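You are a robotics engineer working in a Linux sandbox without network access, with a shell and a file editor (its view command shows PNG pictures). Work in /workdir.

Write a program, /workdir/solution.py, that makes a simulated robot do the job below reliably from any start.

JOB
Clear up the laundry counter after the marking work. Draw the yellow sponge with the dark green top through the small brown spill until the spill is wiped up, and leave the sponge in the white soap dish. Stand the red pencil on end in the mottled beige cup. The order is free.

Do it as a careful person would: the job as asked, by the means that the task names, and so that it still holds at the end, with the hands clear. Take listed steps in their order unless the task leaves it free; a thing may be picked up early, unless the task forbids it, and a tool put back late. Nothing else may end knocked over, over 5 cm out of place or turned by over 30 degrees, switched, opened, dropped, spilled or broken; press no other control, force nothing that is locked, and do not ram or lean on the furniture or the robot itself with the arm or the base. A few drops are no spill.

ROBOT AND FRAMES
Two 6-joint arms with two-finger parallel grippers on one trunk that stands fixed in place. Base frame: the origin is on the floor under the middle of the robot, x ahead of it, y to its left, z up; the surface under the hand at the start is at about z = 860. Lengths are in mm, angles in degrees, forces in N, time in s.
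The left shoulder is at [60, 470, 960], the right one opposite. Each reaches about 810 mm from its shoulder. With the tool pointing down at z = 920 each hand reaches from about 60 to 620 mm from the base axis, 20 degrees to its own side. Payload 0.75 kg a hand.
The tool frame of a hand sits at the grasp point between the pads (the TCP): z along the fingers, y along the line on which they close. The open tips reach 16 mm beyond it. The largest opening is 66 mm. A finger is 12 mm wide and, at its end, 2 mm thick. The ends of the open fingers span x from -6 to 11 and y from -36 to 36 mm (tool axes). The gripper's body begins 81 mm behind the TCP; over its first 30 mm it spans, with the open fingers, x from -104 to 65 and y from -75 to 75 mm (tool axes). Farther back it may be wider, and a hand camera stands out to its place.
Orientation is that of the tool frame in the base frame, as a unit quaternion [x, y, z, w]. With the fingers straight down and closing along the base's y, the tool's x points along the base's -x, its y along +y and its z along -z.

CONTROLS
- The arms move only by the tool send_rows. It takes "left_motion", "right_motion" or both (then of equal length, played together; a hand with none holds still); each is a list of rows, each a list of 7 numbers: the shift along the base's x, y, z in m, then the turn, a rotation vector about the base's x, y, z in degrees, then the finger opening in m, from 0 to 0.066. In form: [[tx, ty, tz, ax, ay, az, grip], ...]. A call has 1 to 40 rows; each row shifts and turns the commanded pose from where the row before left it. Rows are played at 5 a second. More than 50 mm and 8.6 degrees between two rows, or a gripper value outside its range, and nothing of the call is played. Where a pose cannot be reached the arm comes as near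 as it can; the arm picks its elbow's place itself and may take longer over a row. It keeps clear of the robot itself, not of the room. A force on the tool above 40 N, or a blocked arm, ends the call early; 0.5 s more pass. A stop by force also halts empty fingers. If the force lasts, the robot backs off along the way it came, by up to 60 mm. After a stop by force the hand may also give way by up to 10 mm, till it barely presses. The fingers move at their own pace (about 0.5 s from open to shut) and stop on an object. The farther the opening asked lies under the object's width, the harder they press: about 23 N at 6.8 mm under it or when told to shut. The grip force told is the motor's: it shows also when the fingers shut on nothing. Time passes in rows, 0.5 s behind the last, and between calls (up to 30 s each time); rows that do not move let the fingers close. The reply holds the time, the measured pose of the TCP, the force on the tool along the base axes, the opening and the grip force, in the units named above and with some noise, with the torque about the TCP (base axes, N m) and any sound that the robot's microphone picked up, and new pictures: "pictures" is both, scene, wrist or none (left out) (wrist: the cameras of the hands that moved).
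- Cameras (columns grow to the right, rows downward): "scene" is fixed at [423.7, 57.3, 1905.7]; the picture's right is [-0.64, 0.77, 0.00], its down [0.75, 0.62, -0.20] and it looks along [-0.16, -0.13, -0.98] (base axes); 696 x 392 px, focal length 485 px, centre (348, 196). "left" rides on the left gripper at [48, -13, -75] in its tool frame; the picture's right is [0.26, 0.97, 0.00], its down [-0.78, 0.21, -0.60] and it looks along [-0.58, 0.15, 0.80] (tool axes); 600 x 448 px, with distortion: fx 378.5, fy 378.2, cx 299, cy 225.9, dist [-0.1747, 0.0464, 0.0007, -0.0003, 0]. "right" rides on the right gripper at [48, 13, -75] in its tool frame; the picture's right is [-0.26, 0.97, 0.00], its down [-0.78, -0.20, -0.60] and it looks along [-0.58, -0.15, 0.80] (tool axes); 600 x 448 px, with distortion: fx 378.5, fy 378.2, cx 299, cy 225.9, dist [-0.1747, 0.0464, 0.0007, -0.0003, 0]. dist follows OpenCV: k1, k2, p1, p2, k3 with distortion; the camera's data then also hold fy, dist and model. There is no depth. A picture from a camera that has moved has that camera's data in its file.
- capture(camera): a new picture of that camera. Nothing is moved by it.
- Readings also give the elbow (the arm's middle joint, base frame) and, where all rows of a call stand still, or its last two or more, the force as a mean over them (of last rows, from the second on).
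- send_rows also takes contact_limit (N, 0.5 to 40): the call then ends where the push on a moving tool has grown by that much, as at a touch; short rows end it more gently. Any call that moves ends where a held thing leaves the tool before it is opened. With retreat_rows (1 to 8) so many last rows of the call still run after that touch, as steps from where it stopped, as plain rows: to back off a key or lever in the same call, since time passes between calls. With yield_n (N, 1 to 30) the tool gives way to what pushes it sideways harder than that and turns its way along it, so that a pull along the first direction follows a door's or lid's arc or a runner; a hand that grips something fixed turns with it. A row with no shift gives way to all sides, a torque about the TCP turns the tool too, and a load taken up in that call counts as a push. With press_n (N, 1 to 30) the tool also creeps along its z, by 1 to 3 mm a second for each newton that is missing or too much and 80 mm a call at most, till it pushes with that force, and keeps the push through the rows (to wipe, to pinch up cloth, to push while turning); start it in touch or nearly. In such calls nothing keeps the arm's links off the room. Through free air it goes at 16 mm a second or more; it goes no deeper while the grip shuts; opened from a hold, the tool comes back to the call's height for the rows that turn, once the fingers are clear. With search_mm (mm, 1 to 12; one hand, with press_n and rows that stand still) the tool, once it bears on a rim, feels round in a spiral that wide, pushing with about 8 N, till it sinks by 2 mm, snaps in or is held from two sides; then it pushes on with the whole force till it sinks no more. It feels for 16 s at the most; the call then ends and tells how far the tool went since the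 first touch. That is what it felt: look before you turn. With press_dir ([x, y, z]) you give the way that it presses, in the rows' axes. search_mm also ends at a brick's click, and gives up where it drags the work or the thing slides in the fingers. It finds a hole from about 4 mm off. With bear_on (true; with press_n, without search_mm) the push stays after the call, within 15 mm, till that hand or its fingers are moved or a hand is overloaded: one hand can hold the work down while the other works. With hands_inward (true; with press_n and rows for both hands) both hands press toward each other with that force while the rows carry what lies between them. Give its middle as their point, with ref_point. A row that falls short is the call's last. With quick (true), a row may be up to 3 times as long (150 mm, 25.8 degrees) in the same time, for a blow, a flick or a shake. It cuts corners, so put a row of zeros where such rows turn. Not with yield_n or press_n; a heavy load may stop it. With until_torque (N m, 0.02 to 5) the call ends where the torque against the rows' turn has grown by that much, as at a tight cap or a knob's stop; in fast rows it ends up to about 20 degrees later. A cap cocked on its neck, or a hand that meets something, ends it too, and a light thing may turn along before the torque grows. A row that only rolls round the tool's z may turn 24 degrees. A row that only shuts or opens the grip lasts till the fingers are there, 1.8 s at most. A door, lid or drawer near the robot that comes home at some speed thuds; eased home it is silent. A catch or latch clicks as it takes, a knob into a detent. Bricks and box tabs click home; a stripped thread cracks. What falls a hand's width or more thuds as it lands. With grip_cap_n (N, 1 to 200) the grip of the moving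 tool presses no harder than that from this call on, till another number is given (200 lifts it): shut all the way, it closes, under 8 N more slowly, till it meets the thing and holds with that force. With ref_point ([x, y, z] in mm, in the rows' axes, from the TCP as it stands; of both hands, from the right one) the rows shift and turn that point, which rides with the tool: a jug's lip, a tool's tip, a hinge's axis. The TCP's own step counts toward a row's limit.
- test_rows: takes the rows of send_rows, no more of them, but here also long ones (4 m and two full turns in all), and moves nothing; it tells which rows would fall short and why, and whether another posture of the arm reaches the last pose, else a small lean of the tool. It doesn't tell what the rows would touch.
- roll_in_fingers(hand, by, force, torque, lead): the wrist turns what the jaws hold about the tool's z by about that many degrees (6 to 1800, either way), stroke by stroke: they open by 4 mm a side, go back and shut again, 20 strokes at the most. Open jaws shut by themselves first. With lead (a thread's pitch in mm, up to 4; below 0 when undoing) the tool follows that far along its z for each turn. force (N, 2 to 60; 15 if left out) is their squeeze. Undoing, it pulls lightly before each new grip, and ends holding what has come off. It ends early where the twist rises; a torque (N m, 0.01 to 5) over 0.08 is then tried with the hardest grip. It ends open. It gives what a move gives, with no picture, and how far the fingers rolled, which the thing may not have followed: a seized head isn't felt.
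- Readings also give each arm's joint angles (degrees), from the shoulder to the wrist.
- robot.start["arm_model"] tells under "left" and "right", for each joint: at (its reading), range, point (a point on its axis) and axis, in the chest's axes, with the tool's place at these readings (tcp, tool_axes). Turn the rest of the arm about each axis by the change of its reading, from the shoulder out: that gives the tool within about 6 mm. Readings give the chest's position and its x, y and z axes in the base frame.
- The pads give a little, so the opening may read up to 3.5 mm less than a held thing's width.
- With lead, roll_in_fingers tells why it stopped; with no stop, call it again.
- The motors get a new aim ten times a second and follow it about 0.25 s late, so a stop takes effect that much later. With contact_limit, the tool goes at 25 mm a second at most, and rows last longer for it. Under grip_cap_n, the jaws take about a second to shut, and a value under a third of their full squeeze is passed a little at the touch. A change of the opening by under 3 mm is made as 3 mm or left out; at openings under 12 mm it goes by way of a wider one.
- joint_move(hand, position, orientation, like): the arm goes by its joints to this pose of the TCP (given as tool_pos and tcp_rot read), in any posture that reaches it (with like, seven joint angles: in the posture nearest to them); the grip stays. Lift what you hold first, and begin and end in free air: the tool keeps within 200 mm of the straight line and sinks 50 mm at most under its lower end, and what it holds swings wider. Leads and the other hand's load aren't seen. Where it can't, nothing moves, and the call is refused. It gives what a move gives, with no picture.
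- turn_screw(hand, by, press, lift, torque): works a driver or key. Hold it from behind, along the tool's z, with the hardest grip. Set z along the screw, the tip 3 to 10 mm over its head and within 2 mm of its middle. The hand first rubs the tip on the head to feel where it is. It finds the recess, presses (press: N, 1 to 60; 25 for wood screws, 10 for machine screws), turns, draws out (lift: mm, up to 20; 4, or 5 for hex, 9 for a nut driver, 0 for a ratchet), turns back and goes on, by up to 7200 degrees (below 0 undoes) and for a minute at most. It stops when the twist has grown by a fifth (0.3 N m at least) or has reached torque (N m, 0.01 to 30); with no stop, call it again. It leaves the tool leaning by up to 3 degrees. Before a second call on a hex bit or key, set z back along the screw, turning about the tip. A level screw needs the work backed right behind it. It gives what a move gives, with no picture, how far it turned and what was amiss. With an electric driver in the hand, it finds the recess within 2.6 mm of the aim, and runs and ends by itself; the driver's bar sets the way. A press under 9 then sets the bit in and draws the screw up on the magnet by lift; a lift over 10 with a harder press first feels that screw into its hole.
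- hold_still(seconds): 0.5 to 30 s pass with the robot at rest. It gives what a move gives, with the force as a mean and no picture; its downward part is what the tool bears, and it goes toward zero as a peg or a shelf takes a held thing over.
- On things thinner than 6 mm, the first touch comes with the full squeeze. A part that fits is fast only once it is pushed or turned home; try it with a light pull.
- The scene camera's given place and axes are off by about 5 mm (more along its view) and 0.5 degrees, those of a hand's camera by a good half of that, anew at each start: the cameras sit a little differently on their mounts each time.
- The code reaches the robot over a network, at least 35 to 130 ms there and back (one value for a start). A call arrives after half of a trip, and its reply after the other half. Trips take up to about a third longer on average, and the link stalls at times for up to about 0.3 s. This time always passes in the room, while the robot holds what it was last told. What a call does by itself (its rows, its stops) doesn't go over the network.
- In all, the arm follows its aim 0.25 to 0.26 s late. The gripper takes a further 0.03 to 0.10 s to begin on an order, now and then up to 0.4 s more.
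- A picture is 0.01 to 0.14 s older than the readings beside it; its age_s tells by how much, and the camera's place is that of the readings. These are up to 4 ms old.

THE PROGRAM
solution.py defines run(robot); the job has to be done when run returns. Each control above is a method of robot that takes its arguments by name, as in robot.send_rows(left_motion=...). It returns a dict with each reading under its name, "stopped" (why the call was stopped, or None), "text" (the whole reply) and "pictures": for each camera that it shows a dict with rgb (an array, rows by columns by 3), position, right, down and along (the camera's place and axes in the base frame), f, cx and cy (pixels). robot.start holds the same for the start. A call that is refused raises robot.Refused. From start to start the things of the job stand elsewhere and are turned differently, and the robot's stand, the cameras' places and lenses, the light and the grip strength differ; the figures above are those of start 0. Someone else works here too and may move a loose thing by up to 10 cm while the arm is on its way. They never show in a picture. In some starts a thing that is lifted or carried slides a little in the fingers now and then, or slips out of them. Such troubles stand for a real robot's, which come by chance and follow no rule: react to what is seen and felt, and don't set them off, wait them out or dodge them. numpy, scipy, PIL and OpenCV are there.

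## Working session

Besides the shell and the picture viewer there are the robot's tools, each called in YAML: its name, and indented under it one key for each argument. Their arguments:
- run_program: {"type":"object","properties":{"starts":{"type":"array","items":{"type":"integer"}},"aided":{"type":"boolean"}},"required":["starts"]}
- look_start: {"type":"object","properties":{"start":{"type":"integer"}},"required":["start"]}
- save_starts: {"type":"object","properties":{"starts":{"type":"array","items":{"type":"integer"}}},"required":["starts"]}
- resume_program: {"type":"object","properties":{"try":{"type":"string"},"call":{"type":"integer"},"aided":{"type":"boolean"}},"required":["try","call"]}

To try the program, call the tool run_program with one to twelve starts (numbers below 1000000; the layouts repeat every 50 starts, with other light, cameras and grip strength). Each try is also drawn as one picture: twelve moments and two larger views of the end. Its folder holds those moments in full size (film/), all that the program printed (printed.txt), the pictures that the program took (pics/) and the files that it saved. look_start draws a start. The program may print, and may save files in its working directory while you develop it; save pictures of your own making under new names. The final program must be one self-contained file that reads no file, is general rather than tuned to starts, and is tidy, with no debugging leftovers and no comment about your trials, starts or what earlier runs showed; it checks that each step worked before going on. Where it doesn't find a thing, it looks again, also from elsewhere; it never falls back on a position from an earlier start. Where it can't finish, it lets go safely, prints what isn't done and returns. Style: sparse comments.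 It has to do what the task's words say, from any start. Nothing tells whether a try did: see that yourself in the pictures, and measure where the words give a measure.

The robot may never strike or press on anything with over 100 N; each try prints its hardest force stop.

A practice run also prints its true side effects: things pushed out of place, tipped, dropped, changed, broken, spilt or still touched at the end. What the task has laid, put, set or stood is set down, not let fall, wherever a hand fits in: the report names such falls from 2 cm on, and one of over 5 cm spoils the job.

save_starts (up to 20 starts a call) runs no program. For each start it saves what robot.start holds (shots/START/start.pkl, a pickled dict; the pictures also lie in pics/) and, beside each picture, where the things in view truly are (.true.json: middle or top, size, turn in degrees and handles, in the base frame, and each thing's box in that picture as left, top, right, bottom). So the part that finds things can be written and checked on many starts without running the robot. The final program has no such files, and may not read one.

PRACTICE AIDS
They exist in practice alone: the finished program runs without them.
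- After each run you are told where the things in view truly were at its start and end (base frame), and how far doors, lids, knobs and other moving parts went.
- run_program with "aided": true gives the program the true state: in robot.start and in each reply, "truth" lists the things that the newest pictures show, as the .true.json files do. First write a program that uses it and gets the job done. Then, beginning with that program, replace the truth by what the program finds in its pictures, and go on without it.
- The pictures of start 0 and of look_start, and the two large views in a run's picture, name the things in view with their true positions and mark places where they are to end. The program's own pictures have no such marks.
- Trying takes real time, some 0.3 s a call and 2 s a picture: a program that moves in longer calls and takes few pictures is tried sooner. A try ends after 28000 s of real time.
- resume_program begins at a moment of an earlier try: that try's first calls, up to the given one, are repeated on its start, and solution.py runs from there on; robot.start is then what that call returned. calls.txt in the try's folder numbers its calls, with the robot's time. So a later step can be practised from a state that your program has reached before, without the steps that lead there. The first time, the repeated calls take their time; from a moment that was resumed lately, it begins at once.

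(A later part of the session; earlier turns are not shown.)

```bash
cd /workdir && cat src/a_geom.py src/b_view.py src/c_find.py
```

```text
"""Wipe the spill with the sponge, leave it in the soap dish, and stand the pencil in the cup."""
import copy
import itertools

import cv2
import numpy as np
from scipy import ndimage
from scipy.optimize import least_squares
from scipy.spatial.transform import Rotation

TABLE = 860.0
UP = np.array([0.0, 0.0, 1.0])
DOWN = np.diag([-1.0, 1.0, -1.0])
OPEN = 66.0
TIP = 16.0


def first(option):
    return option[0]


def turn(vector):
    return Rotation.from_rotvec(np.asarray(vector, float), degrees=True).as_matrix()


def turn_of(matrix):
    return Rotation.from_matrix(matrix).as_rotvec(degrees=True)


def wrap(angle, period=360.0):
    return (angle + period / 2) % period - period / 2


def heading(vector):
    return float(np.degrees(np.arctan2(vector[1], vector[0])))


def toward(yaw):
    return np.array([np.cos(np.radians(yaw)), np.sin(np.radians(yaw)), 0.0])


def at(xy, z):
    return np.array([xy[0], xy[1], z], float)


def attitude(yaw, pitch=0.0):
    """Fingers down, the camera facing yaw; pitch swings the fingers toward yaw."""
    return turn([0, 0, yaw]) @ turn([0, -pitch, 0]) @ DOWN


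def yaw_pitch(rot):
    yaw = heading(rot[:, 1]) - 90
    return yaw, float(np.degrees(np.arctan2(rot[:, 2] @ toward(yaw), -rot[2, 2])))


class Kinematics:
    def __init__(self, model, chest):
        self.used = [i for i, (low, high) in enumerate(model["range"]) if high > low]
        self.zero, self.limits, points, axes = (
            np.array(model[key], float)[self.used] for key in ("at", "range", "point", "axis"))
        self.points = points + chest
        self.axes = axes / np.linalg.norm(axes, axis=1, keepdims=True)
        self.tcp = np.array(model["tcp"]) + chest
        self.rot = Rotation.from_matrix(np.array(model["tool_axes"]).T).as_matrix()

    def forward(self, joints):
        rot, shift, points, axes = np.eye(3), np.zeros(3), [], []
        steps = turn(self.axes * (joints - self.zero)[:, None])
        for point, axis, step in zip(self.points, self.axes, steps):
            points.append(rot @ point + shift)
            axes.append(rot @ axis)
            shift = shift + rot @ (point - step @ point)
            rot = rot @ step
        tcp, axes = rot @ self.tcp + shift, np.array(axes)
        jacobian = np.vstack([np.radians(np.cross(axes, tcp - np.array(points)).T), axes.T])
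        return tcp, rot @ self.rot, jacobian

    def inverse(self, pos, rot, joints):
        """The joint angles for a pose, found from a nearby posture, or None."""
        joints = np.array(joints, float)
        for _ in range(25):
            tcp, now, jacobian = self.forward(joints)
            miss = np.r_[pos - tcp, turn_of(rot @ now.T)]
            if np.abs(miss).max() < 0.02:
                return joints
            step = np.linalg.solve(jacobian.T @ jacobian + 1e-3 * np.eye(6), jacobian.T @ miss)
            joints += step * min(1.0, 20 / np.abs(step).max())
        return None

    def margin(self, joints):
        if joints is None:
            return -1.0
        return float(min((joints - self.limits[:, 0]).min(), (self.limits[:, 1] - joints).min()))


WOOD = np.float32([0.15, 0.31, 5.0])


def raw_tones(rgb):
    """Log red/green, log green/blue and log brightness."""
    log = np.log(rgb.astype(np.float32) + 6)
    return np.dstack([log[..., 0] - log[..., 1], log[..., 1] - log[..., 2], log[..., 1]])


def tones(rgb, cast):
    """The tones relative to the counter's wood."""
    tone = raw_tones(rgb) - cast
    red, yellow, light = np.moveaxis(tone, 2, 0)
    wood = (red > 0.06) & (red < 0.36) & (yellow > 0.19) & (yellow < 0.55) & (light > 4.4)
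    return tone - (np.median(tone[wood], axis=0) if wood.mean() > 0.02 else WOOD)


def ramp(value, zero, one):
    return np.clip((value - zero) / (one - zero), 0, 1)


def sample(image, uv, border=0.0):
    uv = np.float32(uv)
    return cv2.remap(image, uv[..., 0], uv[..., 1], cv2.INTER_LINEAR, borderValue=(border,) * 3)


class View:
    """A picture with its camera's pose."""

    def __init__(self, picture, cast=0.0, rot=None, pos=None):
        self.rgb = picture["rgb"]
        self.tone = tones(self.rgb, cast)
        self.focal = np.array([picture["f"], picture.get("fy", picture["f"])])
        self.centre = np.array([picture["cx"], picture["cy"]])
        self.dist = np.array(picture.get("dist", np.zeros(5)), float)
        axes = np.array([picture["right"], picture["down"], picture["along"]], float).T
        self.rot = Rotation.from_matrix(axes).as_matrix() if rot is None else rot
        self.pos = np.array(picture["position"], float) if pos is None else pos
        self.free = np.ones(self.rgb.shape[:2], np.float32)

    def project(self, points, rot=None, pos=None):
        rot, pos = (self.rot, self.pos) if rot is None else (rot, pos)
        local = (np.asarray(points, float) - pos) @ rot
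        depth = np.maximum(local[..., 2], 1e-3 + 0.2 * np.abs(local[..., :2]).max(-1))
        x, y = local[..., 0] / depth, local[..., 1] / depth
        k1, k2, p1, p2, k3 = self.dist
        r = x * x + y * y
        gain = 1 + r * (k1 + r * (k2 + r * k3))
        return self.centre + self.focal * np.stack(
            [x * gain + 2 * p1 * x * y + p2 * (r + 2 * x * x),
             y * gain + p1 * (r + 2 * y * y) + 2 * p2 * x * y], -1)

    def colour_cast(self):
        """How the camera tints the wood, which covers most of the counter's middle."""
        spots = np.stack(np.broadcast_arrays(*np.mgrid[340:620:5, -330:330:5], TABLE), -1)
        tone = sample(raw_tones(self.rgb), self.project(spots))
        tone = tone[tone[..., 2] > max(np.percentile(tone[..., 2], 98) - 1.2, 3)]
        return np.median(tone, axis=0) - WOOD if len(tone) > 300 else 0.0

    def rays(self, uv):
        flat = ((np.asarray(uv, float) - self.centre) / self.focal).reshape(-1, 1, 2)
        flat = cv2.undistortPointsIter(flat, np.eye(3), self.dist, None, None, (3, 30, 1e-8))[:, 0]
        return np.c_[flat, np.ones(len(flat))] @ self.rot.T

    def hit(self, uv, z):
        rays = self.rays(uv)
        return self.pos + rays * (z - self.pos[2]) / np.minimum(rays[:, 2:], -1e-3)


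def edge_offsets(score, free, uv, normals, reach):
    """Along each normal, where score falls most steeply, and by how much."""
    steps = np.arange(-reach - 2, reach + 3)
    line = uv[:, None] + steps[None, :, None] * normals[:, None]
    profile, seen = sample(score, line), sample(free, line) > 0.99
    fall = (profile[:, :-4] + profile[:, 1:-3] - profile[:, 3:-1] - profile[:, 4:]) / 2
    fall *= seen[:, :-4] & seen[:, 4:]
    best = np.clip(np.argmax(fall * (1 - 0.3 * np.abs(steps[2:-2]) / reach), 1), 1, 2 * reach - 1)
    before, peak, after = (fall[np.arange(len(uv)), best + k] for k in (-1, 0, 1))
    nudge = np.clip(0.5 * (after - before) / np.maximum(2 * peak - before - after, 1e-6), -1, 1)
    return best - reach + nudge, peak * (before > 0) * (after > 0)


def fit_outline(outline, start, spread, stages, free, used=True):
    """Fit the parameters of outline(x) -> (points, points just outside) to edges, in stages of (score, reach).

    Returns them with the share of visible points that lie on an edge, and those edges' summed strength."""
    x, spread = np.array(start, float), np.array(spread, float)
    for score, reach in stages:
        uv, outside = outline(x)
        normals = (outside - uv) / np.linalg.norm(outside - uv, axis=1, keepdims=True)
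        offset, strength = edge_offsets(np.float32(score), free, uv, normals, reach)
        good = (strength > 0.09) & used
        if good.sum() < 8:
            return x, 0.0, 0
        edges, weight = uv + normals * offset[:, None], np.minimum(strength[good], 0.6)

        def misses(x):
            return ((outline(x)[0] - edges) * normals).sum(1)[good]

        def residuals(x):
            miss = misses(x)
            return np.r_[weight * miss / (1 + (miss / (0.3 * reach)) ** 2) ** 0.35, (x - start) / spread]

        x = least_squares(residuals, x, x_scale=spread, max_nfev=8).x
    close = np.abs(misses(x)) < 2 * reach / 3
    visible = (sample(free, uv[None])[0] > 0.99) & used
    return x, close.sum() / max(1, visible.sum()), weight[close].sum()


CELL = 2.0
CORNER = np.array([200.0, -500.0])
GRID = CORNER + CELL * np.dstack(np.mgrid[:290, :510])

SPONGE = (47.5, 32.5, 7.0)  # half length, half width, corner radius
SPONGE_TOP = TABLE + 32
DISH = (55.0, 40.0, 20.0)
DISH_TOP = TABLE + 16
PENCIL_HALF, PAINT_HALF, PENCIL_RADIUS = 65.0, 51.0, 4.5
CUP_RADIUS, CUP_INSIDE, CUP_TOP, CUP_FLOOR = 35.5, 31.5, TABLE + 90, TABLE + 7


class Thing:
    def __init__(self, xy, yaw=0.0, score=1.0):
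        self.xy, self.yaw, self.score = np.array(xy[:2], float), float(yaw), float(score)

    def local(self, xy):
        return (np.asarray(xy)[..., :2] - self.xy) @ turn([0, 0, self.yaw])[:2, :2]


def cells_of(points):
    return tuple(np.clip(np.int32((points[:, :2] - CORNER) / CELL), 0, np.array(GRID.shape[:2]) - 1).T)


def box_distance(local, shape):
    """Signed distance from a rounded rectangle."""
    over = np.abs(local) - np.array(shape[:2]) + shape[2]
    return np.linalg.norm(np.maximum(over, 0), axis=-1) + np.minimum(over.max(-1), 0) - shape[2]


def green(tone):
    return ramp(tone[..., 0], -0.3, -0.8) * ramp(tone[..., 1], -0.25, 0.0)


def greenish(tone):
    """Dark green, also where it is seen at a slant and looks pale."""
    return (ramp(tone[..., 0] - 0.5 * np.minimum(tone[..., 1], 0), -0.13, -0.38)
            * ramp(tone[..., 2] + 1.5 * np.minimum(tone[..., 1], 0.25), 0.14, -0.04))


def deep_green(tone):
    """Tells the sponge from a green cloth in shadow."""
    return greenish(tone) * ramp(tone[..., 2] + 3 * (tone[..., 0] + tone[..., 1]), -1.6, -2.6)


def grey(tone):
    return ramp(tone[..., 1], -0.05, -0.19) * ramp(np.abs(tone[..., 0] + 0.12), 0.26, 0.16)


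def white(tone):
    return grey(tone) * ramp(tone[..., 2], -1.2, -0.6)


def red(tone):
    return ramp(tone[..., 0] - 0.55 * np.maximum(tone[..., 1], 0), 0.2, 0.55)


def brown(tone):
    return ramp(tone[..., 1], 0.25, 0.6) * ramp(tone[..., 0], 0.12, 0.3) * (1 - red(tone))


def wooden(tone):
    """Bare counter, in light or in shadow."""
    shade = np.clip(-tone[..., 2], 0, 1.2)
    return (ramp(np.abs(tone[..., 0] - 0.06 * shade), 0.2, 0.12)
            * ramp(np.abs(tone[..., 1] - 0.07 * shade - 0.03), 0.24, 0.15)
            * ramp(tone[..., 2], -2.2, -1.7))


def from_above(view, score, z):
    """score and the seen area, resampled onto the counter's grid at height z."""
    uv = view.project(np.dstack([GRID, np.full(GRID.shape[:2], z)]))
    seen = np.float32(sample(view.free, uv) > 0.99)
    return sample(np.float32(score), uv) * seen, seen


def best_box(view, score, z, shape, inner, outer, allowed, step=6, in_view=0.0):
    """The best place for a rounded rectangle with score in the band inner and none in outer."""
    score, seen = from_above(view, score, z)
    reach = int((np.hypot(*shape[:2]) + outer[1]) / CELL) + 1
    offsets = CELL * np.dstack(np.mgrid[-reach:reach + 1, -reach:reach + 1])
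    best = Thing((0, 0), 0, -1)
    for yaw in range(0, 180, step):
        distance = box_distance(Thing((0, 0), yaw).local(offsets), shape)
        means = []
        for (low, high), least in ((inner, 0.8), (outer, 0.3)):
            kernel = np.float32((distance > low) & (distance <= high))
            total, share = (cv2.filter2D(image, -1, kernel / kernel.sum(), borderType=cv2.BORDER_CONSTANT)
                            for image in (score, seen))
            means.append(total / np.maximum(share, least))
        fit = (means[0] - 1.3 * means[1] - 1.5 * np.maximum(in_view - share, 0)) * allowed
        cell = np.unravel_index(np.argmax(fit), fit.shape)
        if fit[cell] > best.score:
            best = Thing(GRID[cell], yaw, fit[cell])
    return best


def region(near=None, radius=160.0):
    inside = (GRID[..., 0] > 240) & (GRID[..., 0] < 730) & (np.abs(GRID[..., 1]) < 470)
    return inside if near is None else inside & (np.linalg.norm(GRID - near, axis=2) < radius)


def find_sponge(view, allowed):
    allowed = allowed & (GRID[..., 1] < 330)
    found = best_box(view, green(view.tone), SPONGE_TOP, SPONGE, (-99, -2), (4, 12), allowed)
    return found if found.score > 0.55 else None


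def find_dish(view, allowed):
    found = best_box(view, white(view.tone), DISH_TOP - 4, DISH, (-99, -2), (4, 12), allowed, in_view=0.85)
    return found if found.score > 0.68 else None


def find_pencil(view, allowed):
    score = red(view.tone)
    shape, allowed = (PAINT_HALF, 3.0, 0.0), allowed & (GRID[..., 1] > GRID[..., 0] - 650)
    found = best_box(view, score, TABLE + PENCIL_RADIUS, shape, (-99, 0), (6, 12), allowed, 4)
    if found.score < 0.5:
        return None
    weight = from_above(view, score, TABLE + PENCIL_RADIUS)[0]
    weight *= box_distance(found.local(GRID), (PAINT_HALF + 15, 10.0, 0.0)) < 0
    points, weight = GRID[weight > 0.3], weight[weight > 0.3]
    middle = np.average(points, 0, weight)
    axis = np.linalg.eigh(np.cov(points.T, aweights=weight))[1][:, 1]
    ends = np.percentile((points - middle) @ axis, [1, 99])
    return Thing(middle + axis * ends.mean(), heading(axis), found.score)


def ring(radius, count=48):
    angles = np.linspace(0, 2 * np.pi, count, endpoint=False)
    return radius * np.c_[np.cos(angles), np.sin(angles)]


def cup_outline(view, xy, rot=None, pos=None):
    """Points on the cup's silhouette, and points just outside them."""
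    eye = view.pos if pos is None else pos
    normals = ring(1.0)
    facing = normals @ (eye[:2] - xy) > CUP_RADIUS
    z = np.where(facing, TABLE + 2, CUP_TOP)
    radius = np.where(facing, CUP_RADIUS - 1.5, CUP_RADIUS)[:, None]
    return [view.project(np.c_[xy + normals * (radius + out), z], rot, pos) for out in (0, 1)]


def find_cup(view, allowed):
    """A pale ring at the rim's height, round a darker inside, on a grey body that stands on wood."""
    light, seen = from_above(view, view.tone[..., 2], CUP_TOP)
    pale = from_above(view, white(view.tone), CUP_TOP)[0]
    votes = np.zeros_like(light)
    for normal in ring(1.0, 32):
        def shifted(image, radius):
            shift = np.float32([[1, 0, -normal[1] * radius / CELL], [0, 1, -normal[0] * radius / CELL]])
            return cv2.warpAffine(image, shift, image.shape[::-1])
        rim = np.maximum(shifted(light, CUP_RADIUS - 1), shifted(light, CUP_RADIUS - 3))
        rise = ramp(rim - shifted(light, CUP_RADIUS - 8), 0.0, 0.2) * shifted(seen, CUP_RADIUS - 8)
        votes += rise * shifted(pale, CUP_RADIUS - 2) / 32
    votes *= allowed
    peaks = np.argwhere((votes == ndimage.maximum_filter(votes, 9)) & (votes > 0.2))
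    best, body, wood = None, np.float32(1 - wooden(view.tone)), np.float32(wooden(view.tone))
    for cell in sorted(map(tuple, peaks), key=lambda c: -votes[c])[:12]:
        near = tuple(slice(max(c - 2, 0), c + 3) for c in cell)
        weight = np.maximum(votes[near] - 0.7 * votes[cell], 0).ravel()
        xy = np.average(GRID[near].reshape(-1, 2), 0, weight)
        edge, outside = cup_outline(view, xy)
        filled = sample(body, (edge - 5 * (outside - edge))[None]).mean()
        alone = sample(wood, (edge + 7 * (outside - edge))[None]).mean()
        score = votes[cell] * (0.4 + 0.6 * filled) * (0.4 + 0.6 * alone)
        if score > 0.3 and (best is None or score > best.score):
            best = Thing(xy, 0, score)
    return best


def find_spill(view, allowed, least=250.0):
    """The grid points of the largest brown patch that lies on wood, or None."""
    wet = (from_above(view, brown(view.tone), TABLE)[0] > 0.5) & allowed
    wood = from_above(view, wooden(view.tone), TABLE)[0]
    labels, count = ndimage.label(ndimage.binary_opening(wet))
    best = None
    for label in range(1, count + 1):
        patch = labels == label
        area = patch.sum() * CELL ** 2
        if least < area < 12000 and (best is None or patch.sum() > len(best)):
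            around = ndimage.binary_dilation(patch, iterations=5) & ~ndimage.binary_dilation(patch, iterations=2)
            if wood[around].mean() > 0.65:
                best = GRID[patch]
    return best


def residue(view, spill):
    """The points of a spill that still look browner than the wood round about, and of any patch nearby."""
    tone, middle, cells = view.tone, spill.mean(0), cells_of(spill)
    stain = from_above(view, tone[..., 0] + tone[..., 1] + 0.13 * np.minimum(tone[..., 2], 0), TABLE)[0]
    wood = from_above(view, wooden(tone), TABLE)[0] > 0.5
    if wood[cells].mean() < 0.7:
        return spill
    left = spill[cv2.GaussianBlur(stain, (0, 0), 1.0)[cells] > np.median(stain[region(middle, 80) & wood]) + 0.25]
    patch = find_spill(view, region(middle, 110), 30)
    left = left if patch is None else np.vstack([left, patch])
    return left if len(left) > 3 else left[:0]
```

```bash
cd /workdir && cat src/d_hand.py src/e_fit.py
```

```text
ARM, WRIST = 604.0, 200.0  # from the shoulder to the wrist, and from there to the grasp point
STRETCH = 575.0  # in a straighter arm the joints' friction alone may read as an overload
LEAST_BEND = 12.0
FINGERTIP = np.array([8.0, 0.0, TIP])
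SOFTNESS = np.array([0.3, 0.4, 0.15, 1.5, 0.6, 0.0])  # degrees per N m, for each joint
FRICTION = np.array([[-0.4, -3.3, -2.1, -0.1, -0.3, 0], [0.4, 1.8, 1.6, 0.1, 0.3, 0]])  # N m
FRICTION_PER_MM = np.array([[0, -0.006, 0, 0, 0, 0], [0, 0.002, 0, 0, 0, 0]])


class Trouble(Exception):
    """A step did not go as planned."""


def finger_outline(view, rot, pos):
    """Points on the silhouette of the open fingertips in a hand's picture, and points just outside."""
    front, back, outer = np.array([[8.1, 33, TIP], [-1.6, 33, TIP], [8.1, 35.4, TIP]])
    edges = ((outer + [5.9, 11.5, -28], outer), (front, back), (back, back + [-10.1, 2.8, -28]))
    steps = np.linspace(0.1, 0.9, 12)[:, None]
    points, outside = [], []
    for side in (1, -1):
        for start, end in edges:
            uv = view.project((start + (end - start) * steps) * [1, side, 1], rot, pos)
            along = (uv[-1] - uv[0]) / np.linalg.norm(uv[-1] - uv[0])
            points.append(uv)
            outside.append(uv + side * np.array([-along[1], along[0]]))
    return np.vstack(points), np.vstack(outside)


def block(xs, ys, zs):
    """Points that fill a box."""
    axes = [np.linspace(low, high, int((high - low) / 28) + 2) for low, high in (xs, ys, zs)]
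    return np.stack(np.meshgrid(*axes), -1).reshape(-1, 3)


BODY = np.vstack([block((-28, 28), (-76, 76), (-108, -81)), block((38, 66), (-26, 26), (-98, -68)),
                  block((-120, -40), (-26, 26), (-140, -90)), block((-45, 45), (-45, 45), (-245, -130))])


def fingers(opening):
    sections = (((-2, 8), (0, 3), TIP), ((-7, 11), (0, 8), 2), ((-12, 14), (0, 14), -12), ((-28, 28), (0, 27), -42))
    return np.array([(x, side * (opening / 2 + y), z)
                     for xs, ys, z in sections for x in xs for y in ys for side in (1, -1)])


def hull(pos, rot, opening, load=()):
    """Points all over the gripper and what it holds."""
    return pos + np.vstack([BODY, fingers(opening), *load]) @ rot.T


class Hand:
    def __init__(self, robot, side, readings):
        self.robot, self.side, self.readings = robot, side, readings
        self.kin = Kinematics(robot.start["arm_model"][side], np.array(robot.start["chest position"]))
        self.shoulder = self.kin.points[1]
        self.grip, self.load, self.most_stretch = OPEN, [], STRETCH
        self.tilt, self.lift = np.eye(3), 0.0  # how the hand truly lies against its readings
        self.lens = View(robot.start["pictures"][side])
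        self.cast = self.lens.colour_cast()
        self.eye_rot, self.eye_pos = self.rot.T @ self.lens.rot, (self.lens.pos - self.pos) @ self.rot

    def read(self, name):
        return np.array(self.readings[f"{self.side}_{name}"], float)

    @property
    def pos(self):
        return self.read("tool_pos") + self.lift * UP

    @property
    def rot(self):
        return self.tilt @ Rotation.from_quat(self.read("tcp_rot")).as_matrix()

    def solve(self, pos, rot, joints):
        return self.kin.inverse(pos - self.lift * UP, self.tilt.T @ rot, joints)

    @property
    def joints(self):
        rough = self.read("joint angles")[self.kin.used]
        fine = self.solve(self.pos, self.rot, rough)
        return rough if fine is None else fine

    @property
    def width(self):
        return float(self.read("gripper_width"))

    @property
    def holds(self):
        return self.read("gripper_force") > 1.5 and self.width > 3

    def outward(self, pos):
        return heading(np.asarray(pos)[:2] - self.shoulder[:2])

    def posture(self, pos, rot):
        """The joint angles for a pose with the elbow up and the wrist bent forward, or None."""
        wrist = pos - WRIST * rot[:, 2]
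        span = wrist - self.shoulder
        if np.linalg.norm(span) > ARM - 7:
            return None
        slope = np.degrees(np.arctan2(np.hypot(*span[:2]), span[2]))
        bend = np.degrees(np.arccos(np.linalg.norm(span) / ARM))
        rest = attitude(self.outward(wrist), 180 - slope - bend).T @ rot
        sign = self.kin.axes[0, 2]
        return self.solve(pos, rot, [sign * self.outward(wrist), slope - bend - 11, 2 * bend + 11,
                                     sign * heading(rest[:, 2]), np.degrees(np.arccos(np.clip(rest[2, 2], -1, 1))),
                                     sign * heading(rest[2] * [-1, 1, 0])])

    def stretch(self, pos, rot):
        return np.linalg.norm(pos - WRIST * rot[:, 2] - self.shoulder)

    def bend(self, pos, rot, extra=0.0):
        """The wrist's bend in a pose; zero where that is out of reach."""
        joints = self.posture(pos, rot) if self.stretch(pos, rot) <= self.most_stretch + extra else None
        return joints[4] if self.kin.margin(joints) > 2 else 0.0

    def reaches(self, pos, rot):
        return self.bend(pos, rot) > LEAST_BEND

    def lean_to_reach(self, pos, rot, pivot, most=40):
        """The least outward lean about pivot that brings a pose within reach, and that pose; or None."""
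        for lean in range(0, most + 1, 4):
            swing = turn(-lean * toward(self.outward(pivot) + 90))
            pose = pivot + swing @ (pos - pivot), swing @ rot
            if self.reaches(*pose):
                return lean, pose
        return None

    def above(self, pos, rot, rise):
        found = self.lean_to_reach(pos + rise * UP, rot, pos + rise * UP)
        if not found:
            raise Trouble("a place is out of reach")
        return found[1]

    def sweep(self, postures):
        """Poses on the way through postures, with the joints turning evenly."""
        poses = []
        for start, end in zip([self.joints] + postures, postures):
            speeds = [self.kin.forward(joints)[2] @ (end - start) for joints in np.linspace(start, end, 5)]
            count = max(max(np.linalg.norm(s[:3]) / 30, np.linalg.norm(s[3:]) / 6, 1) for s in speeds)
            for joints in np.linspace(start, end, int(np.ceil(count)) + 1)[1:]:
                pos, rot, _ = self.kin.forward(joints)
                poses.append((pos + self.lift * UP, self.tilt @ rot))
        return poses

    def line(self, stops, step):
        """Poses on the straight way through stops."""
        poses = []
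        for (pos, rot), (next_pos, next_rot) in zip([(self.pos, self.rot)] + stops, stops):
            spin = turn_of(next_rot @ rot.T)
            count = int(max(np.linalg.norm(next_pos - pos) / step, np.linalg.norm(spin) / 6)) + 1
            poses += [(pos + (next_pos - pos) * k, turn(spin * k) @ rot) for k in np.arange(1, count + 1) / count]
        return poses

    def strain(self):
        """How far each joint trails its command, and how far it does so when sliding back or forth."""
        tcp, rot, jacobian = self.kin.forward(self.joints)
        force, lever = self.read("ft_force"), WRIST * rot[:, 2]
        torque = np.degrees(jacobian[:3]).T @ force + jacobian[3:].T @ (
            1000 * self.read("wrist_torque") - np.cross(lever, force))
        stretch = np.linalg.norm((tcp - lever - self.shoulder)[:2]) - 390
        return -torque / 1000 * SOFTNESS, *((FRICTION + stretch * FRICTION_PER_MM) * SOFTNESS)

    def rows_for(self, poses):
        """Rows through as many poses as one call takes, each joint led by its friction."""
        rows, joints, (lag, low, high) = [], self.joints, self.strain()
        pos, rot, _ = self.kin.forward(joints + lag)
        for count, pose in enumerate(poses, 1):
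            last, joints = joints, self.solve(*pose, joints)
            if joints is None:
                raise Trouble("a pose is out of reach")
            step = joints - last
            edge = np.where(step > 0, np.maximum(lag, high), np.minimum(lag, low))
            lag = lag + (edge - lag) * np.minimum(np.abs(step) / 0.15, 1)
            next_pos, next_rot, _ = self.kin.forward(joints + lag)
            shift, spin = next_pos - pos, turn_of(next_rot @ rot.T)
            parts = int(max(np.linalg.norm(shift) / 48, np.linalg.norm(spin) / 8.3)) + 1
            rows += [[*(shift / 1000 / parts), *(spin / parts), self.grip / 1000]] * parts
            pos, rot = next_pos, next_rot
            if len(rows) > 34:
                break
        return rows[:40], count

    def play(self, poses, **options):
        """Move through poses; the reason for an early stop, or None."""
        for _ in range(12):
            rows, count = self.rows_for(poses)
            stopped = self.send(rows, **options)
            if stopped and ("left the tool" not in stopped or self.load and not self.holds):
                return stopped
            if stopped:  # soft foam sets that stop off without leaving the fingers
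                count = np.argmin([np.linalg.norm(pos - self.pos) + 3 * np.linalg.norm(turn_of(rot @ self.rot.T))
                                   for pos, rot in poses[:count]])
            poses = poses[count:]
            if not poses:
                return None
        return "the move did not come to its end"

    def send(self, rows, **options):
        try:
            reply = self.robot.send_rows(**{f"{self.side}_motion": np.array(rows, float).tolist()}, **options)
        except self.robot.Refused as refusal:
            raise Trouble(f"a move was refused ({refusal})") from refusal
        self.readings.update(reply)
        if "passed its limit" in (reply["stopped"] or "") and self.stretch(self.pos, self.rot) > STRETCH - 20:
            self.most_stretch = max(self.most_stretch - 6, STRETCH - 24)
        return reply["stopped"]

    def rest(self, rows=1, rise=0.0, **options):
        return self.send([[0, 0, rise / rows / 1000, 0, 0, 0, self.grip / 1000]] * rows, **options)

    def go(self, pos, rot=None, step=30.0, **options):
        return self.play(self.line([(pos, self.rot if rot is None else rot)], step), **options)

    def settle(self, pos, rot, tolerance=1.5, tries=6):
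        """Work off what the joints' friction and sag leave of a move."""
        for _ in range(tries):
            if np.linalg.norm(pos - self.pos) < tolerance and np.linalg.norm(turn_of(rot @ self.rot.T)) < 1.5:
                break
            self.go(pos, rot)

    def touch_down(self, pos, rot):
        """Aim a little under a surface; the soft joints make a light touch of that."""
        self.settle(*self.above(pos, rot, 20), tolerance=2.5, tries=3)
        for beyond in (8, 14, 20, 26):
            self.go(pos - beyond * UP, rot, step=6)
            short = self.pos[2] - pos[2] + beyond
            ease = short - (4.5 if self.read("ft_force")[2] > 20 else 8)
            if ease > 2:
                self.rest(rise=ease)
            if short > 4:
                return
        raise Trouble("the fingers did not touch down")

    def set_grip(self, opening, rows=2, **options):
        self.grip = float(opening)
        return self.rest(rows, **options)

    def look(self):
        self.rest(pictures="wrist")
        eye = self.rot @ self.eye_rot, self.pos + self.rot @ self.eye_pos
        view = View(self.readings["pictures"][self.side], self.cast, *eye)
        view.free = self.past_fingers(self.width)
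        return view

    def sees(self, points, pos, rot, margin):
        """Whether the camera would show all points from a pose, and nearly all past the open fingers."""
        uv = self.lens.project(points, rot @ self.eye_rot, pos + rot @ self.eye_pos)
        inside = (uv > margin).all() and (uv < np.array(self.lens.rgb.shape[1::-1]) - margin).all()
        return inside and sample(self.past_fingers(OPEN), uv[None]).mean() > 0.85

    def adopt(self, sighting, top):
        """Correct the hand's tilt and height by a thing known to lie level at top, and return that thing."""
        fix = turn(-sighting.tilt)
        centre = self.pos + fix @ (sighting.centre - self.pos)
        self.tilt, self.lift = fix @ self.tilt, self.lift + top - centre[2]
        return Thing(centre, sighting.yaw)

    def past_fingers(self, opening):
        free = np.full(self.lens.rgb.shape[:2], 255, np.uint8)
        blade = [(8.1, 0, TIP), (-1.6, 0, TIP), (8.1, 2.4, TIP), (19, 24, -36), (19, 0, -36), (-21, 0, -36)]
        root = [(x, y, z) for x in (-28, 28) for y in (0, 27) for z in (-38, -50)]
        for side in (1, -1):
            for corners in (np.array(blade), np.array(root)):
                points = np.vstack([corners * k + corner * (1 - k) for corner in corners for k in (0.25, 0.5, 1)])
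                uv = self.lens.project((points + [0, opening / 2, 0]) * [1, side, 1], self.eye_rot, self.eye_pos)
                cv2.fillConvexPoly(free, cv2.convexHull(np.int32(uv)), 0)
        return np.float32(cv2.erode(free, np.ones((9, 9))) > 0)

    def hide(self, view):
        """Mark what this arm covers in another camera's picture."""
        wrist, elbow = self.pos - WRIST * self.rot[:, 2], self.read("elbow")
        cube = block((-45, 45), (-45, 45), (-45, 45))
        parts = (hull(self.pos, self.rot, self.width, self.load), np.vstack([wrist + cube, elbow + cube]),
                 np.vstack([elbow + cube, self.shoulder + cube]))
        for points in parts:
            cv2.fillConvexPoly(view.free, cv2.convexHull(np.int32(view.project(points))), 0)

    def calibrate(self, views):
        """Find where the camera sits from the open fingertips, the only dark thing common to all views."""
        view = views[0]
        dark = ramp(np.max([v.rgb.max(2) for v in views], 0).astype(np.float32), 170, 30)
        soft = cv2.GaussianBlur(dark, (0, 0), 2)

        def contrast(pos):
            uv, outside = finger_outline(view, self.eye_rot, pos)
            normals = 4 * (outside - uv)
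            return (sample(soft, (uv - normals)[None]) - sample(soft, (uv + normals)[None])).mean()

        shifts = np.arange(-9, 9.1, 1.5)
        rough = max((self.eye_pos + self.eye_rot @ [a, b, 0] for a in shifts for b in shifts), key=contrast)
        x, share, _ = fit_outline(
            lambda x: finger_outline(view, self.eye_rot @ turn(x[3:]), rough + x[:3]), np.zeros(6),
            [4, 4, 4, 0.3, 0.3, 0.3], [(dark, reach) for reach in (10, 5, 3)], np.ones_like(dark))
        if share > 0.6:
            self.eye_pos, self.eye_rot = rough + x[:3], self.eye_rot @ turn(x[3:])
        return share > 0.6


SPONGE_EDGES, DISH_EDGES = [(0, 7.0, 0)], [(0, 1.4, -0.75), (0.2, 15.3, 0.4)]


def box_rim(shape, spacing=3.0):
    """Points round a rounded rectangle, and their outward normals."""
    points, normals = [], []
    inner = np.array(shape[:2]) - shape[2]
    for k, corner in enumerate(([1, 1], [-1, 1], [-1, -1], [1, -1])):
        for angle in np.arange(90 * k + 15, 90 * k + 90, 30):
            normals.append(toward(angle)[:2])
            points.append(inner * corner + shape[2] * normals[-1])
        normal, along = toward(90 * k + 90)[:2], toward(90 * k + 180)[:2]
        for step in np.arange(spacing / 2, 2 * inner[k % 2], spacing):
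            normals.append(normal)
            points.append(inner * corner + shape[2] * normal + step * along)
    return np.array(points), np.array(normals)


def outline_of(thing, shape, heights):
    rim = thing.xy + box_rim(shape, 10)[0] @ turn([0, 0, thing.yaw])[:2, :2].T
    return np.vstack([np.c_[rim, np.full(len(rim), z)] for z in heights])


class Sighting(Thing):
    """A box's top as fitted in a hand's picture."""

    def __init__(self, centre, rot, score=1.0):
        super().__init__(centre, heading(rot[:, 0]), score)
        self.centre, self.rot = centre, rot
        self.tilt = turn_of(rot @ turn([0, 0, -self.yaw]))


class BoxFit:
    """Fits a box's top; the sides that face the camera by more than a slope show edges at (slope, depth, inset)."""

    def __init__(self, view, guess, shape, top, edges):
        self.view, self.middle, self.yaw = view, at(guess.xy, top), guess.yaw
        self.across = toward(heading(self.middle - view.pos) + 90)
        points, normals = box_rim(shape)
        facing = ((guess.local(view.pos) - points) * normals).sum(1) / abs(view.pos[2] - top)
        points, normals = (np.c_[flat, np.zeros(len(flat))] for flat in (points, normals))
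        parts = [(facing <= 0, 0.0, 0.0)] + [(facing > slope, depth, inset) for slope, depth, inset in edges]
        rows = [(points[part] - inset * normals[part] - depth * UP, normals[part], np.cross(normals[part], UP))
                for part, depth, inset in parts]
        upright = (facing <= 0) & ((np.roll(facing, 1) > 0) | (np.roll(facing, -1) > 0))
        rows += [(points[upright] - depth * UP, normals[upright], 0 * normals[upright] + UP)
                 for depth in np.arange(1.5, edges[0][1] - 1, 0.7)]
        self.points, self.normals, self.tangents = map(np.vstack, zip(*rows))
        self.far = np.arange(len(self.points)) < (facing <= 0).sum()

    def pose(self, x):
        tilt = x[3] * self.across + x[4] * np.cross(self.across, UP)
        return self.middle + x[:3], turn(tilt) @ turn([0, 0, self.yaw + x[5]])

    def outline(self, x):
        centre, rot = self.pose(x)
        uv, out, along = self.view.project(centre + (self.points + np.array([0 * self.normals, self.normals, self.tangents]) / 2) @ rot.T)
        across = (along - uv)[:, ::-1] * [1, -1]
        return uv, uv + across * np.sign((across * (out - uv)).sum(1, keepdims=True) + 1e-9)

    def fit(self, start, tilts, score, reaches, used=True):
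        stages = [(score, reach) for reach in reaches]
        return fit_outline(self.outline, start, [30, 30, 15, *tilts, 10], stages, self.view.free, used)

    def result(self, x, share, support):
        self.view.dbg = self.outline(x)[0]
        return Sighting(*self.pose(x), share) if share > 0.7 and support > 20 else None


def largest_patch(mask):
    labels = ndimage.label(mask)[0]
    return np.argwhere(labels == 1 + np.argmax(np.bincount(labels.ravel(), minlength=2)[1:]))[:, ::-1]


def rough_place(view, score, guess, shape, top):
    return best_box(view, score, top, shape, (-99, -2), (4, 12), region(guess.xy, 60))


def fit_sponge(view, guess, top=SPONGE_TOP, tilt=4.0):
    def fit(score):
        box = BoxFit(view, rough_place(view, score, guess, SPONGE, top), SPONGE, top, SPONGE_EDGES)
        return box.result(*box.fit(np.zeros(6), [tilt, tilt], score, (40, 30, 20, 12, 6, 3, 3)))

    return fit(greenish(view.tone)) or fit(deep_green(view.tone))


def fit_dish(view, guess):
    """The near wall may look white or mirror the wood, so its rim and foot are sought together."""
    pale, blue, fits = grey(view.tone), view.tone[..., 2] - view.tone[..., 1], []
    for place in (rough_place(view, pale, guess, DISH, DISH_TOP), guess):
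        box = BoxFit(view, place, DISH, DISH_TOP, DISH_EDGES)
        rough = box.fit(np.zeros(6), [1, 2], pale, (30, 20, 12, 6), box.far)[0]
        for tilt in np.arange(-7, 7.1, 1.4):
            x = box.fit(np.r_[rough[:3], tilt, rough[4:]], [0.05, 2], pale, (12, 5), box.far)[0]
            fits.append((box, *box.fit(x, [4, 4], blue, (6, 4, 3))))
    return BoxFit.result(*max(fits, key=lambda fit: fit[3] * fit[2]))


def seen_from(view, centre, rot):
    """The view with its camera placed as it stands to a thing's own axes."""
    moved = copy.copy(view)
    moved.rot, moved.pos = rot.T @ view.rot, (view.pos - centre) @ rot
    return moved


def silhouette(view, body, shape, centre, rot):
    """The filled outline of the largest patch of body at a box's expected place."""
    near, filled = np.zeros_like(body), np.zeros_like(body)
    around = outline_of(Thing((0, 0)), np.add(shape, 25), [0.0])
    cv2.fillConvexPoly(near, cv2.convexHull(np.int32(view.project(centre + around @ rot.T))), 1.0)
    patch = largest_patch(ndimage.binary_opening(body * near * view.free > 0.5, iterations=3))
    return cv2.fillConvexPoly(filled, cv2.convexHull(np.int32(patch)), 1.0) if len(patch) else filled


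def fit_close(view, shape, edges, body, score, centre, rot):
    """A box near a given pose that fills much of the picture."""
    filled = silhouette(view, body, shape, centre, rot)
    for stages in ([(filled, reach) for reach in (70, 50, 30, 15)], [(score, reach) for reach in (10, 6, 4, 3)]):
        box = BoxFit(seen_from(view, centre, rot), Thing((0, 0)), shape, 0.0, edges)
        x, share, support = fit_outline(box.outline, np.zeros(6), (10, 10, 6, 4, 4, 5), stages, view.free)
        shift, spin = box.pose(x)
        centre, rot = centre + rot @ shift, rot @ spin
    view.dbg = box.outline(x)[0]
    return Sighting(centre, rot, share) if share > 0.5 and support > 10 else None


def close_sponge(view, centre, rot):
    def fit(score):
        return fit_close(view, SPONGE, SPONGE_EDGES, score, score, centre, rot)

    return fit(greenish(view.tone)) or fit(deep_green(view.tone))


def close_dish(view, centre, rot):
    return fit_close(view, DISH, DISH_EDGES, grey(view.tone), view.tone[..., 2] - view.tone[..., 1], centre, rot)


def fit_held(view, centre, rot):
    """The sponge in the fingers, which dent the middle of its sides."""
    score, view_ = greenish(view.tone), seen_from(view, centre, rot)
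    if view_.pos[2] < 22:
        return None
    filled = silhouette(view, score, SPONGE, centre, rot)
    box = BoxFit(view_, Thing((0, 0)), SPONGE, 0.0, [(0, 6.0, 0)])
    stages = [(filled, reach) for reach in (70, 50, 30, 15)] + [(score, 14), (score, 8)]
    x, share, support = fit_outline(box.outline, np.zeros(6), (4, 0.6, 2, 2, 0.6, 1), stages, view.free,
                                    np.abs(box.points[:, 0]) > 27)
    shift, spin = box.pose(x)
    view.dbg = box.outline(x)[0]
    return Sighting(centre + rot @ shift, rot @ spin, share) if share > 0.6 and support > 10 else None


def pushed_up(before, after, centre, rot):
    """How far the held sponge's edge rose in the fingers between two views, and on which side, in its own axes."""
    view, now = seen_from(before, centre, rot), greenish(after.tone)
    uv = np.argwhere(before.free[::7, ::7] > 0)[:, ::-1] * 7
    spots = view.hit(uv, 0.0)
    near = box_distance(spots[:, :2], SPONGE) < 18
    spots, was = spots[near], greenish(before.tone)[uv[near, 1], uv[near, 0]]

    def misfit(move):
        uv = view.project(spots @ turn([move[1], -move[0], 0]).T + move[2] * UP)[None]
        return np.average(np.abs(sample(now, uv) - was), weights=sample(after.free, uv) + 1e-6)

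    *tilt, rise = min(itertools.product(range(-9, 10), range(-9, 10), range(7)), key=misfit)
    return rise + np.radians(np.abs(tilt)) @ SPONGE[:2], at(tilt, 0) / max(1, np.hypot(*tilt))


def stays_behind(view, centre, rot):
    """Whether the green keeps within the outline of a sponge that lies at a given pose."""
    bounds = centre + outline_of(Thing((0, 0)), np.add(SPONGE, 10), (-10.0, 8.0)) @ rot.T
    inside = cv2.fillConvexPoly(np.zeros_like(view.free), cv2.convexHull(np.int32(view.project(bounds))), 1.0)
    uv = largest_patch(ndimage.binary_opening(greenish(view.tone) * view.free > 0.5, iterations=3))
    return (1 - inside[uv[:, 1], uv[:, 0]]).sum() < 0.025 * inside.size


def rim_shows(view, sponge):
    """Whether the dish's rim is seen round the sponge."""
    points, normals = box_rim(DISH)
    bands = [at(sponge.xy, DISH_TOP) + np.c_[points + out * normals, np.zeros(len(points))] @ turn([0, 0, sponge.yaw]).T
             for out in range(-8, 7, 2)]
    return (sample(white(view.tone), view.project(np.array(bands))).max(0) > 0.4).mean() > 0.35


def paint_pixels(view, near):
    """The pixels of the largest red patch among those for which near holds."""
    mask = red(view.tone) * view.free > 0.5
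    uv = np.argwhere(mask)[:, ::-1]
    if len(uv):
        mask[uv[:, 1], uv[:, 0]] = near(uv)
    return largest_patch(ndimage.binary_closing(mask, iterations=2))


def long_axis(points, way):
    """Both ends of a strip of points; the second lies toward way."""
    middle, axis = points.mean(0), np.linalg.eigh(np.cov(points.T))[1][:, -1]
    axis *= 1 if axis @ way > 0 else -1
    return middle + np.percentile((points - middle) @ axis, [0.5, 99.5])[:, None] * axis


def fit_pencil(view, guess, yaw):
    """The pencil from close by, where only the end that points toward yaw need be seen."""
    def laid(uv):
        return view.hit(uv, TABLE + PENCIL_RADIUS)[:, :2]

    uv = paint_pixels(view, lambda uv: box_distance(guess.local(laid(uv)), (PAINT_HALF + 25, 22.0, 0.0)) < 0)
    if len(uv) < 600:
        return None
    start, end = long_axis(laid(uv), toward(yaw)[:2])
    return Thing(end - (PAINT_HALF + 2) * toward(heading(end - start))[:2], heading(end - start))


def cup_edges():
    """Edges of the cup seen from -x and above, about the middle of its rim, and the way to their darker side."""
    round_, sides = np.c_[ring(1.0, 36), np.zeros(36)], np.array([[0, 1.0, 0], [0, -1.0, 0]])
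    far, near = round_[round_[:, 0] > -0.1], round_[round_[:, 0] < -0.2]
    parts = [(CUP_RADIUS * far, far), (CUP_INSIDE * round_, -round_),
             ((CUP_RADIUS - 1.5) * near + (TABLE - CUP_TOP) * UP, near)]
    parts += [((CUP_RADIUS - 0.01 * depth) * sides - depth * UP, sides) for depth in range(6, 88, 5)]
    return [np.vstack(column) for column in zip(*parts)]


def fit_cup(view, guess):
    """The cup from the side: it is bluer than the wood and the shadows, and its rim is the brightest part."""
    points, darker = cup_edges()
    middle = at(guess.xy, CUP_TOP)

    def outline(x):
        rot = turn([x[3], x[4], 0]) @ turn([0, 0, heading(middle + x[:3] - view.pos)])
        return [view.project(middle + x[:3] + (points + out * darker) @ rot.T) for out in (0.0, 0.5)]

    blue = view.tone[..., 2] - view.tone[..., 1]
    slope = np.dstack(np.gradient(cv2.GaussianBlur(blue, (0, 0), 1.6))[::-1])
    slope = np.float32(slope * (view.free / (0.02 + np.linalg.norm(slope, axis=2)))[..., None])
    uv, outside = outline(np.zeros(5))
    normals = (outside - uv) / np.linalg.norm(outside - uv, axis=1, keepdims=True)
    distance, starts = np.linalg.norm((middle - view.pos)[:2]), []
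    frames = np.array([turn([0, 0, heading(middle - view.pos) + np.degrees(aside / distance)])
                       for aside in range(-120, 121, 2)])
    for farther in range(-112, 113, 16):
        places = np.array([(distance + farther, 0, CUP_TOP + higher - view.pos[2]) for higher in range(-36, 37, 2)])
        votes = np.array([-(sample(slope, view.project(view.pos + (places[:, None] + points) @ frame.T)) * normals).sum(2).mean(1)
                          for frame in frames])
        frame, place = np.unravel_index(np.argmax(votes), votes.shape)
        starts.append((votes.max(), view.pos + frames[frame] @ places[place] - middle))
    fits = [fit_outline(outline, np.r_[start, 0, 0], [30, 30, 30, 3, 3], [(blue, reach) for reach in (7, 5, 4, 3)], view.free)
            for vote, start in sorted(starts, key=first)[-6:] if vote > 0.25]
    x, share, _ = max(fits, key=lambda fit: fit[2], default=(np.zeros(5), 0, 0))
    view.dbg = outline(x)[0]
    return Sighting(middle + x[:3], turn([x[3], x[4], 0]), share) if share > 0.45 else None


def pencil_rays(view):
    """Rays to the upper and the lower end of the red that shows over the cup, in a view seen from the cup; or None."""
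    ahead = toward(heading(-view.pos))

    def beside_cup(uv):
        rays = view.rays(uv)
        return view.pos - rays * (view.pos @ ahead) / np.maximum(rays @ ahead, 0.1)[:, None]

    uv = paint_pixels(view, lambda uv: np.linalg.norm(beside_cup(uv) - 50 * UP, axis=1) < 150)
    if len(uv) < 40:
        return None
    rays = long_axis(beside_cup(uv), -UP) - view.pos
    return rays / np.linalg.norm(rays, axis=1, keepdims=True)


def hanging_pencil(views):
    """The pencil's lower end, and the way it points, from two views seen from the cup; or None."""
    rays = [pencil_rays(view) for view in views]
    if any(pair is None for pair in rays):
        return None
    across = [np.eye(3) - np.outer(low, low) for _, low in rays]
    end = np.linalg.solve(sum(across), sum(a @ view.pos for a, view in zip(across, views)))
    way = np.cross(*(np.cross(*pair) for pair in rays))
    way *= -np.sign(way[2]) / np.linalg.norm(way)
    if np.linalg.norm(across[0] @ (end - views[0].pos)) > 6:
        return None
    return end + (PENCIL_HALF - PAINT_HALF) * way, way


def pencil_in_cup(view, cup):
    """Whether the red goes out of sight behind the near half of the cup's rim."""
    view = seen_from(view, cup.centre, cup.rot)
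    rays = pencil_rays(view)
    if rays is None:
        return False
    spot = view.pos - rays[1] * view.pos[2] / rays[1][2]
    return np.linalg.norm(spot) < CUP_RADIUS + 12 and spot @ toward(heading(view.pos)) > -8
```

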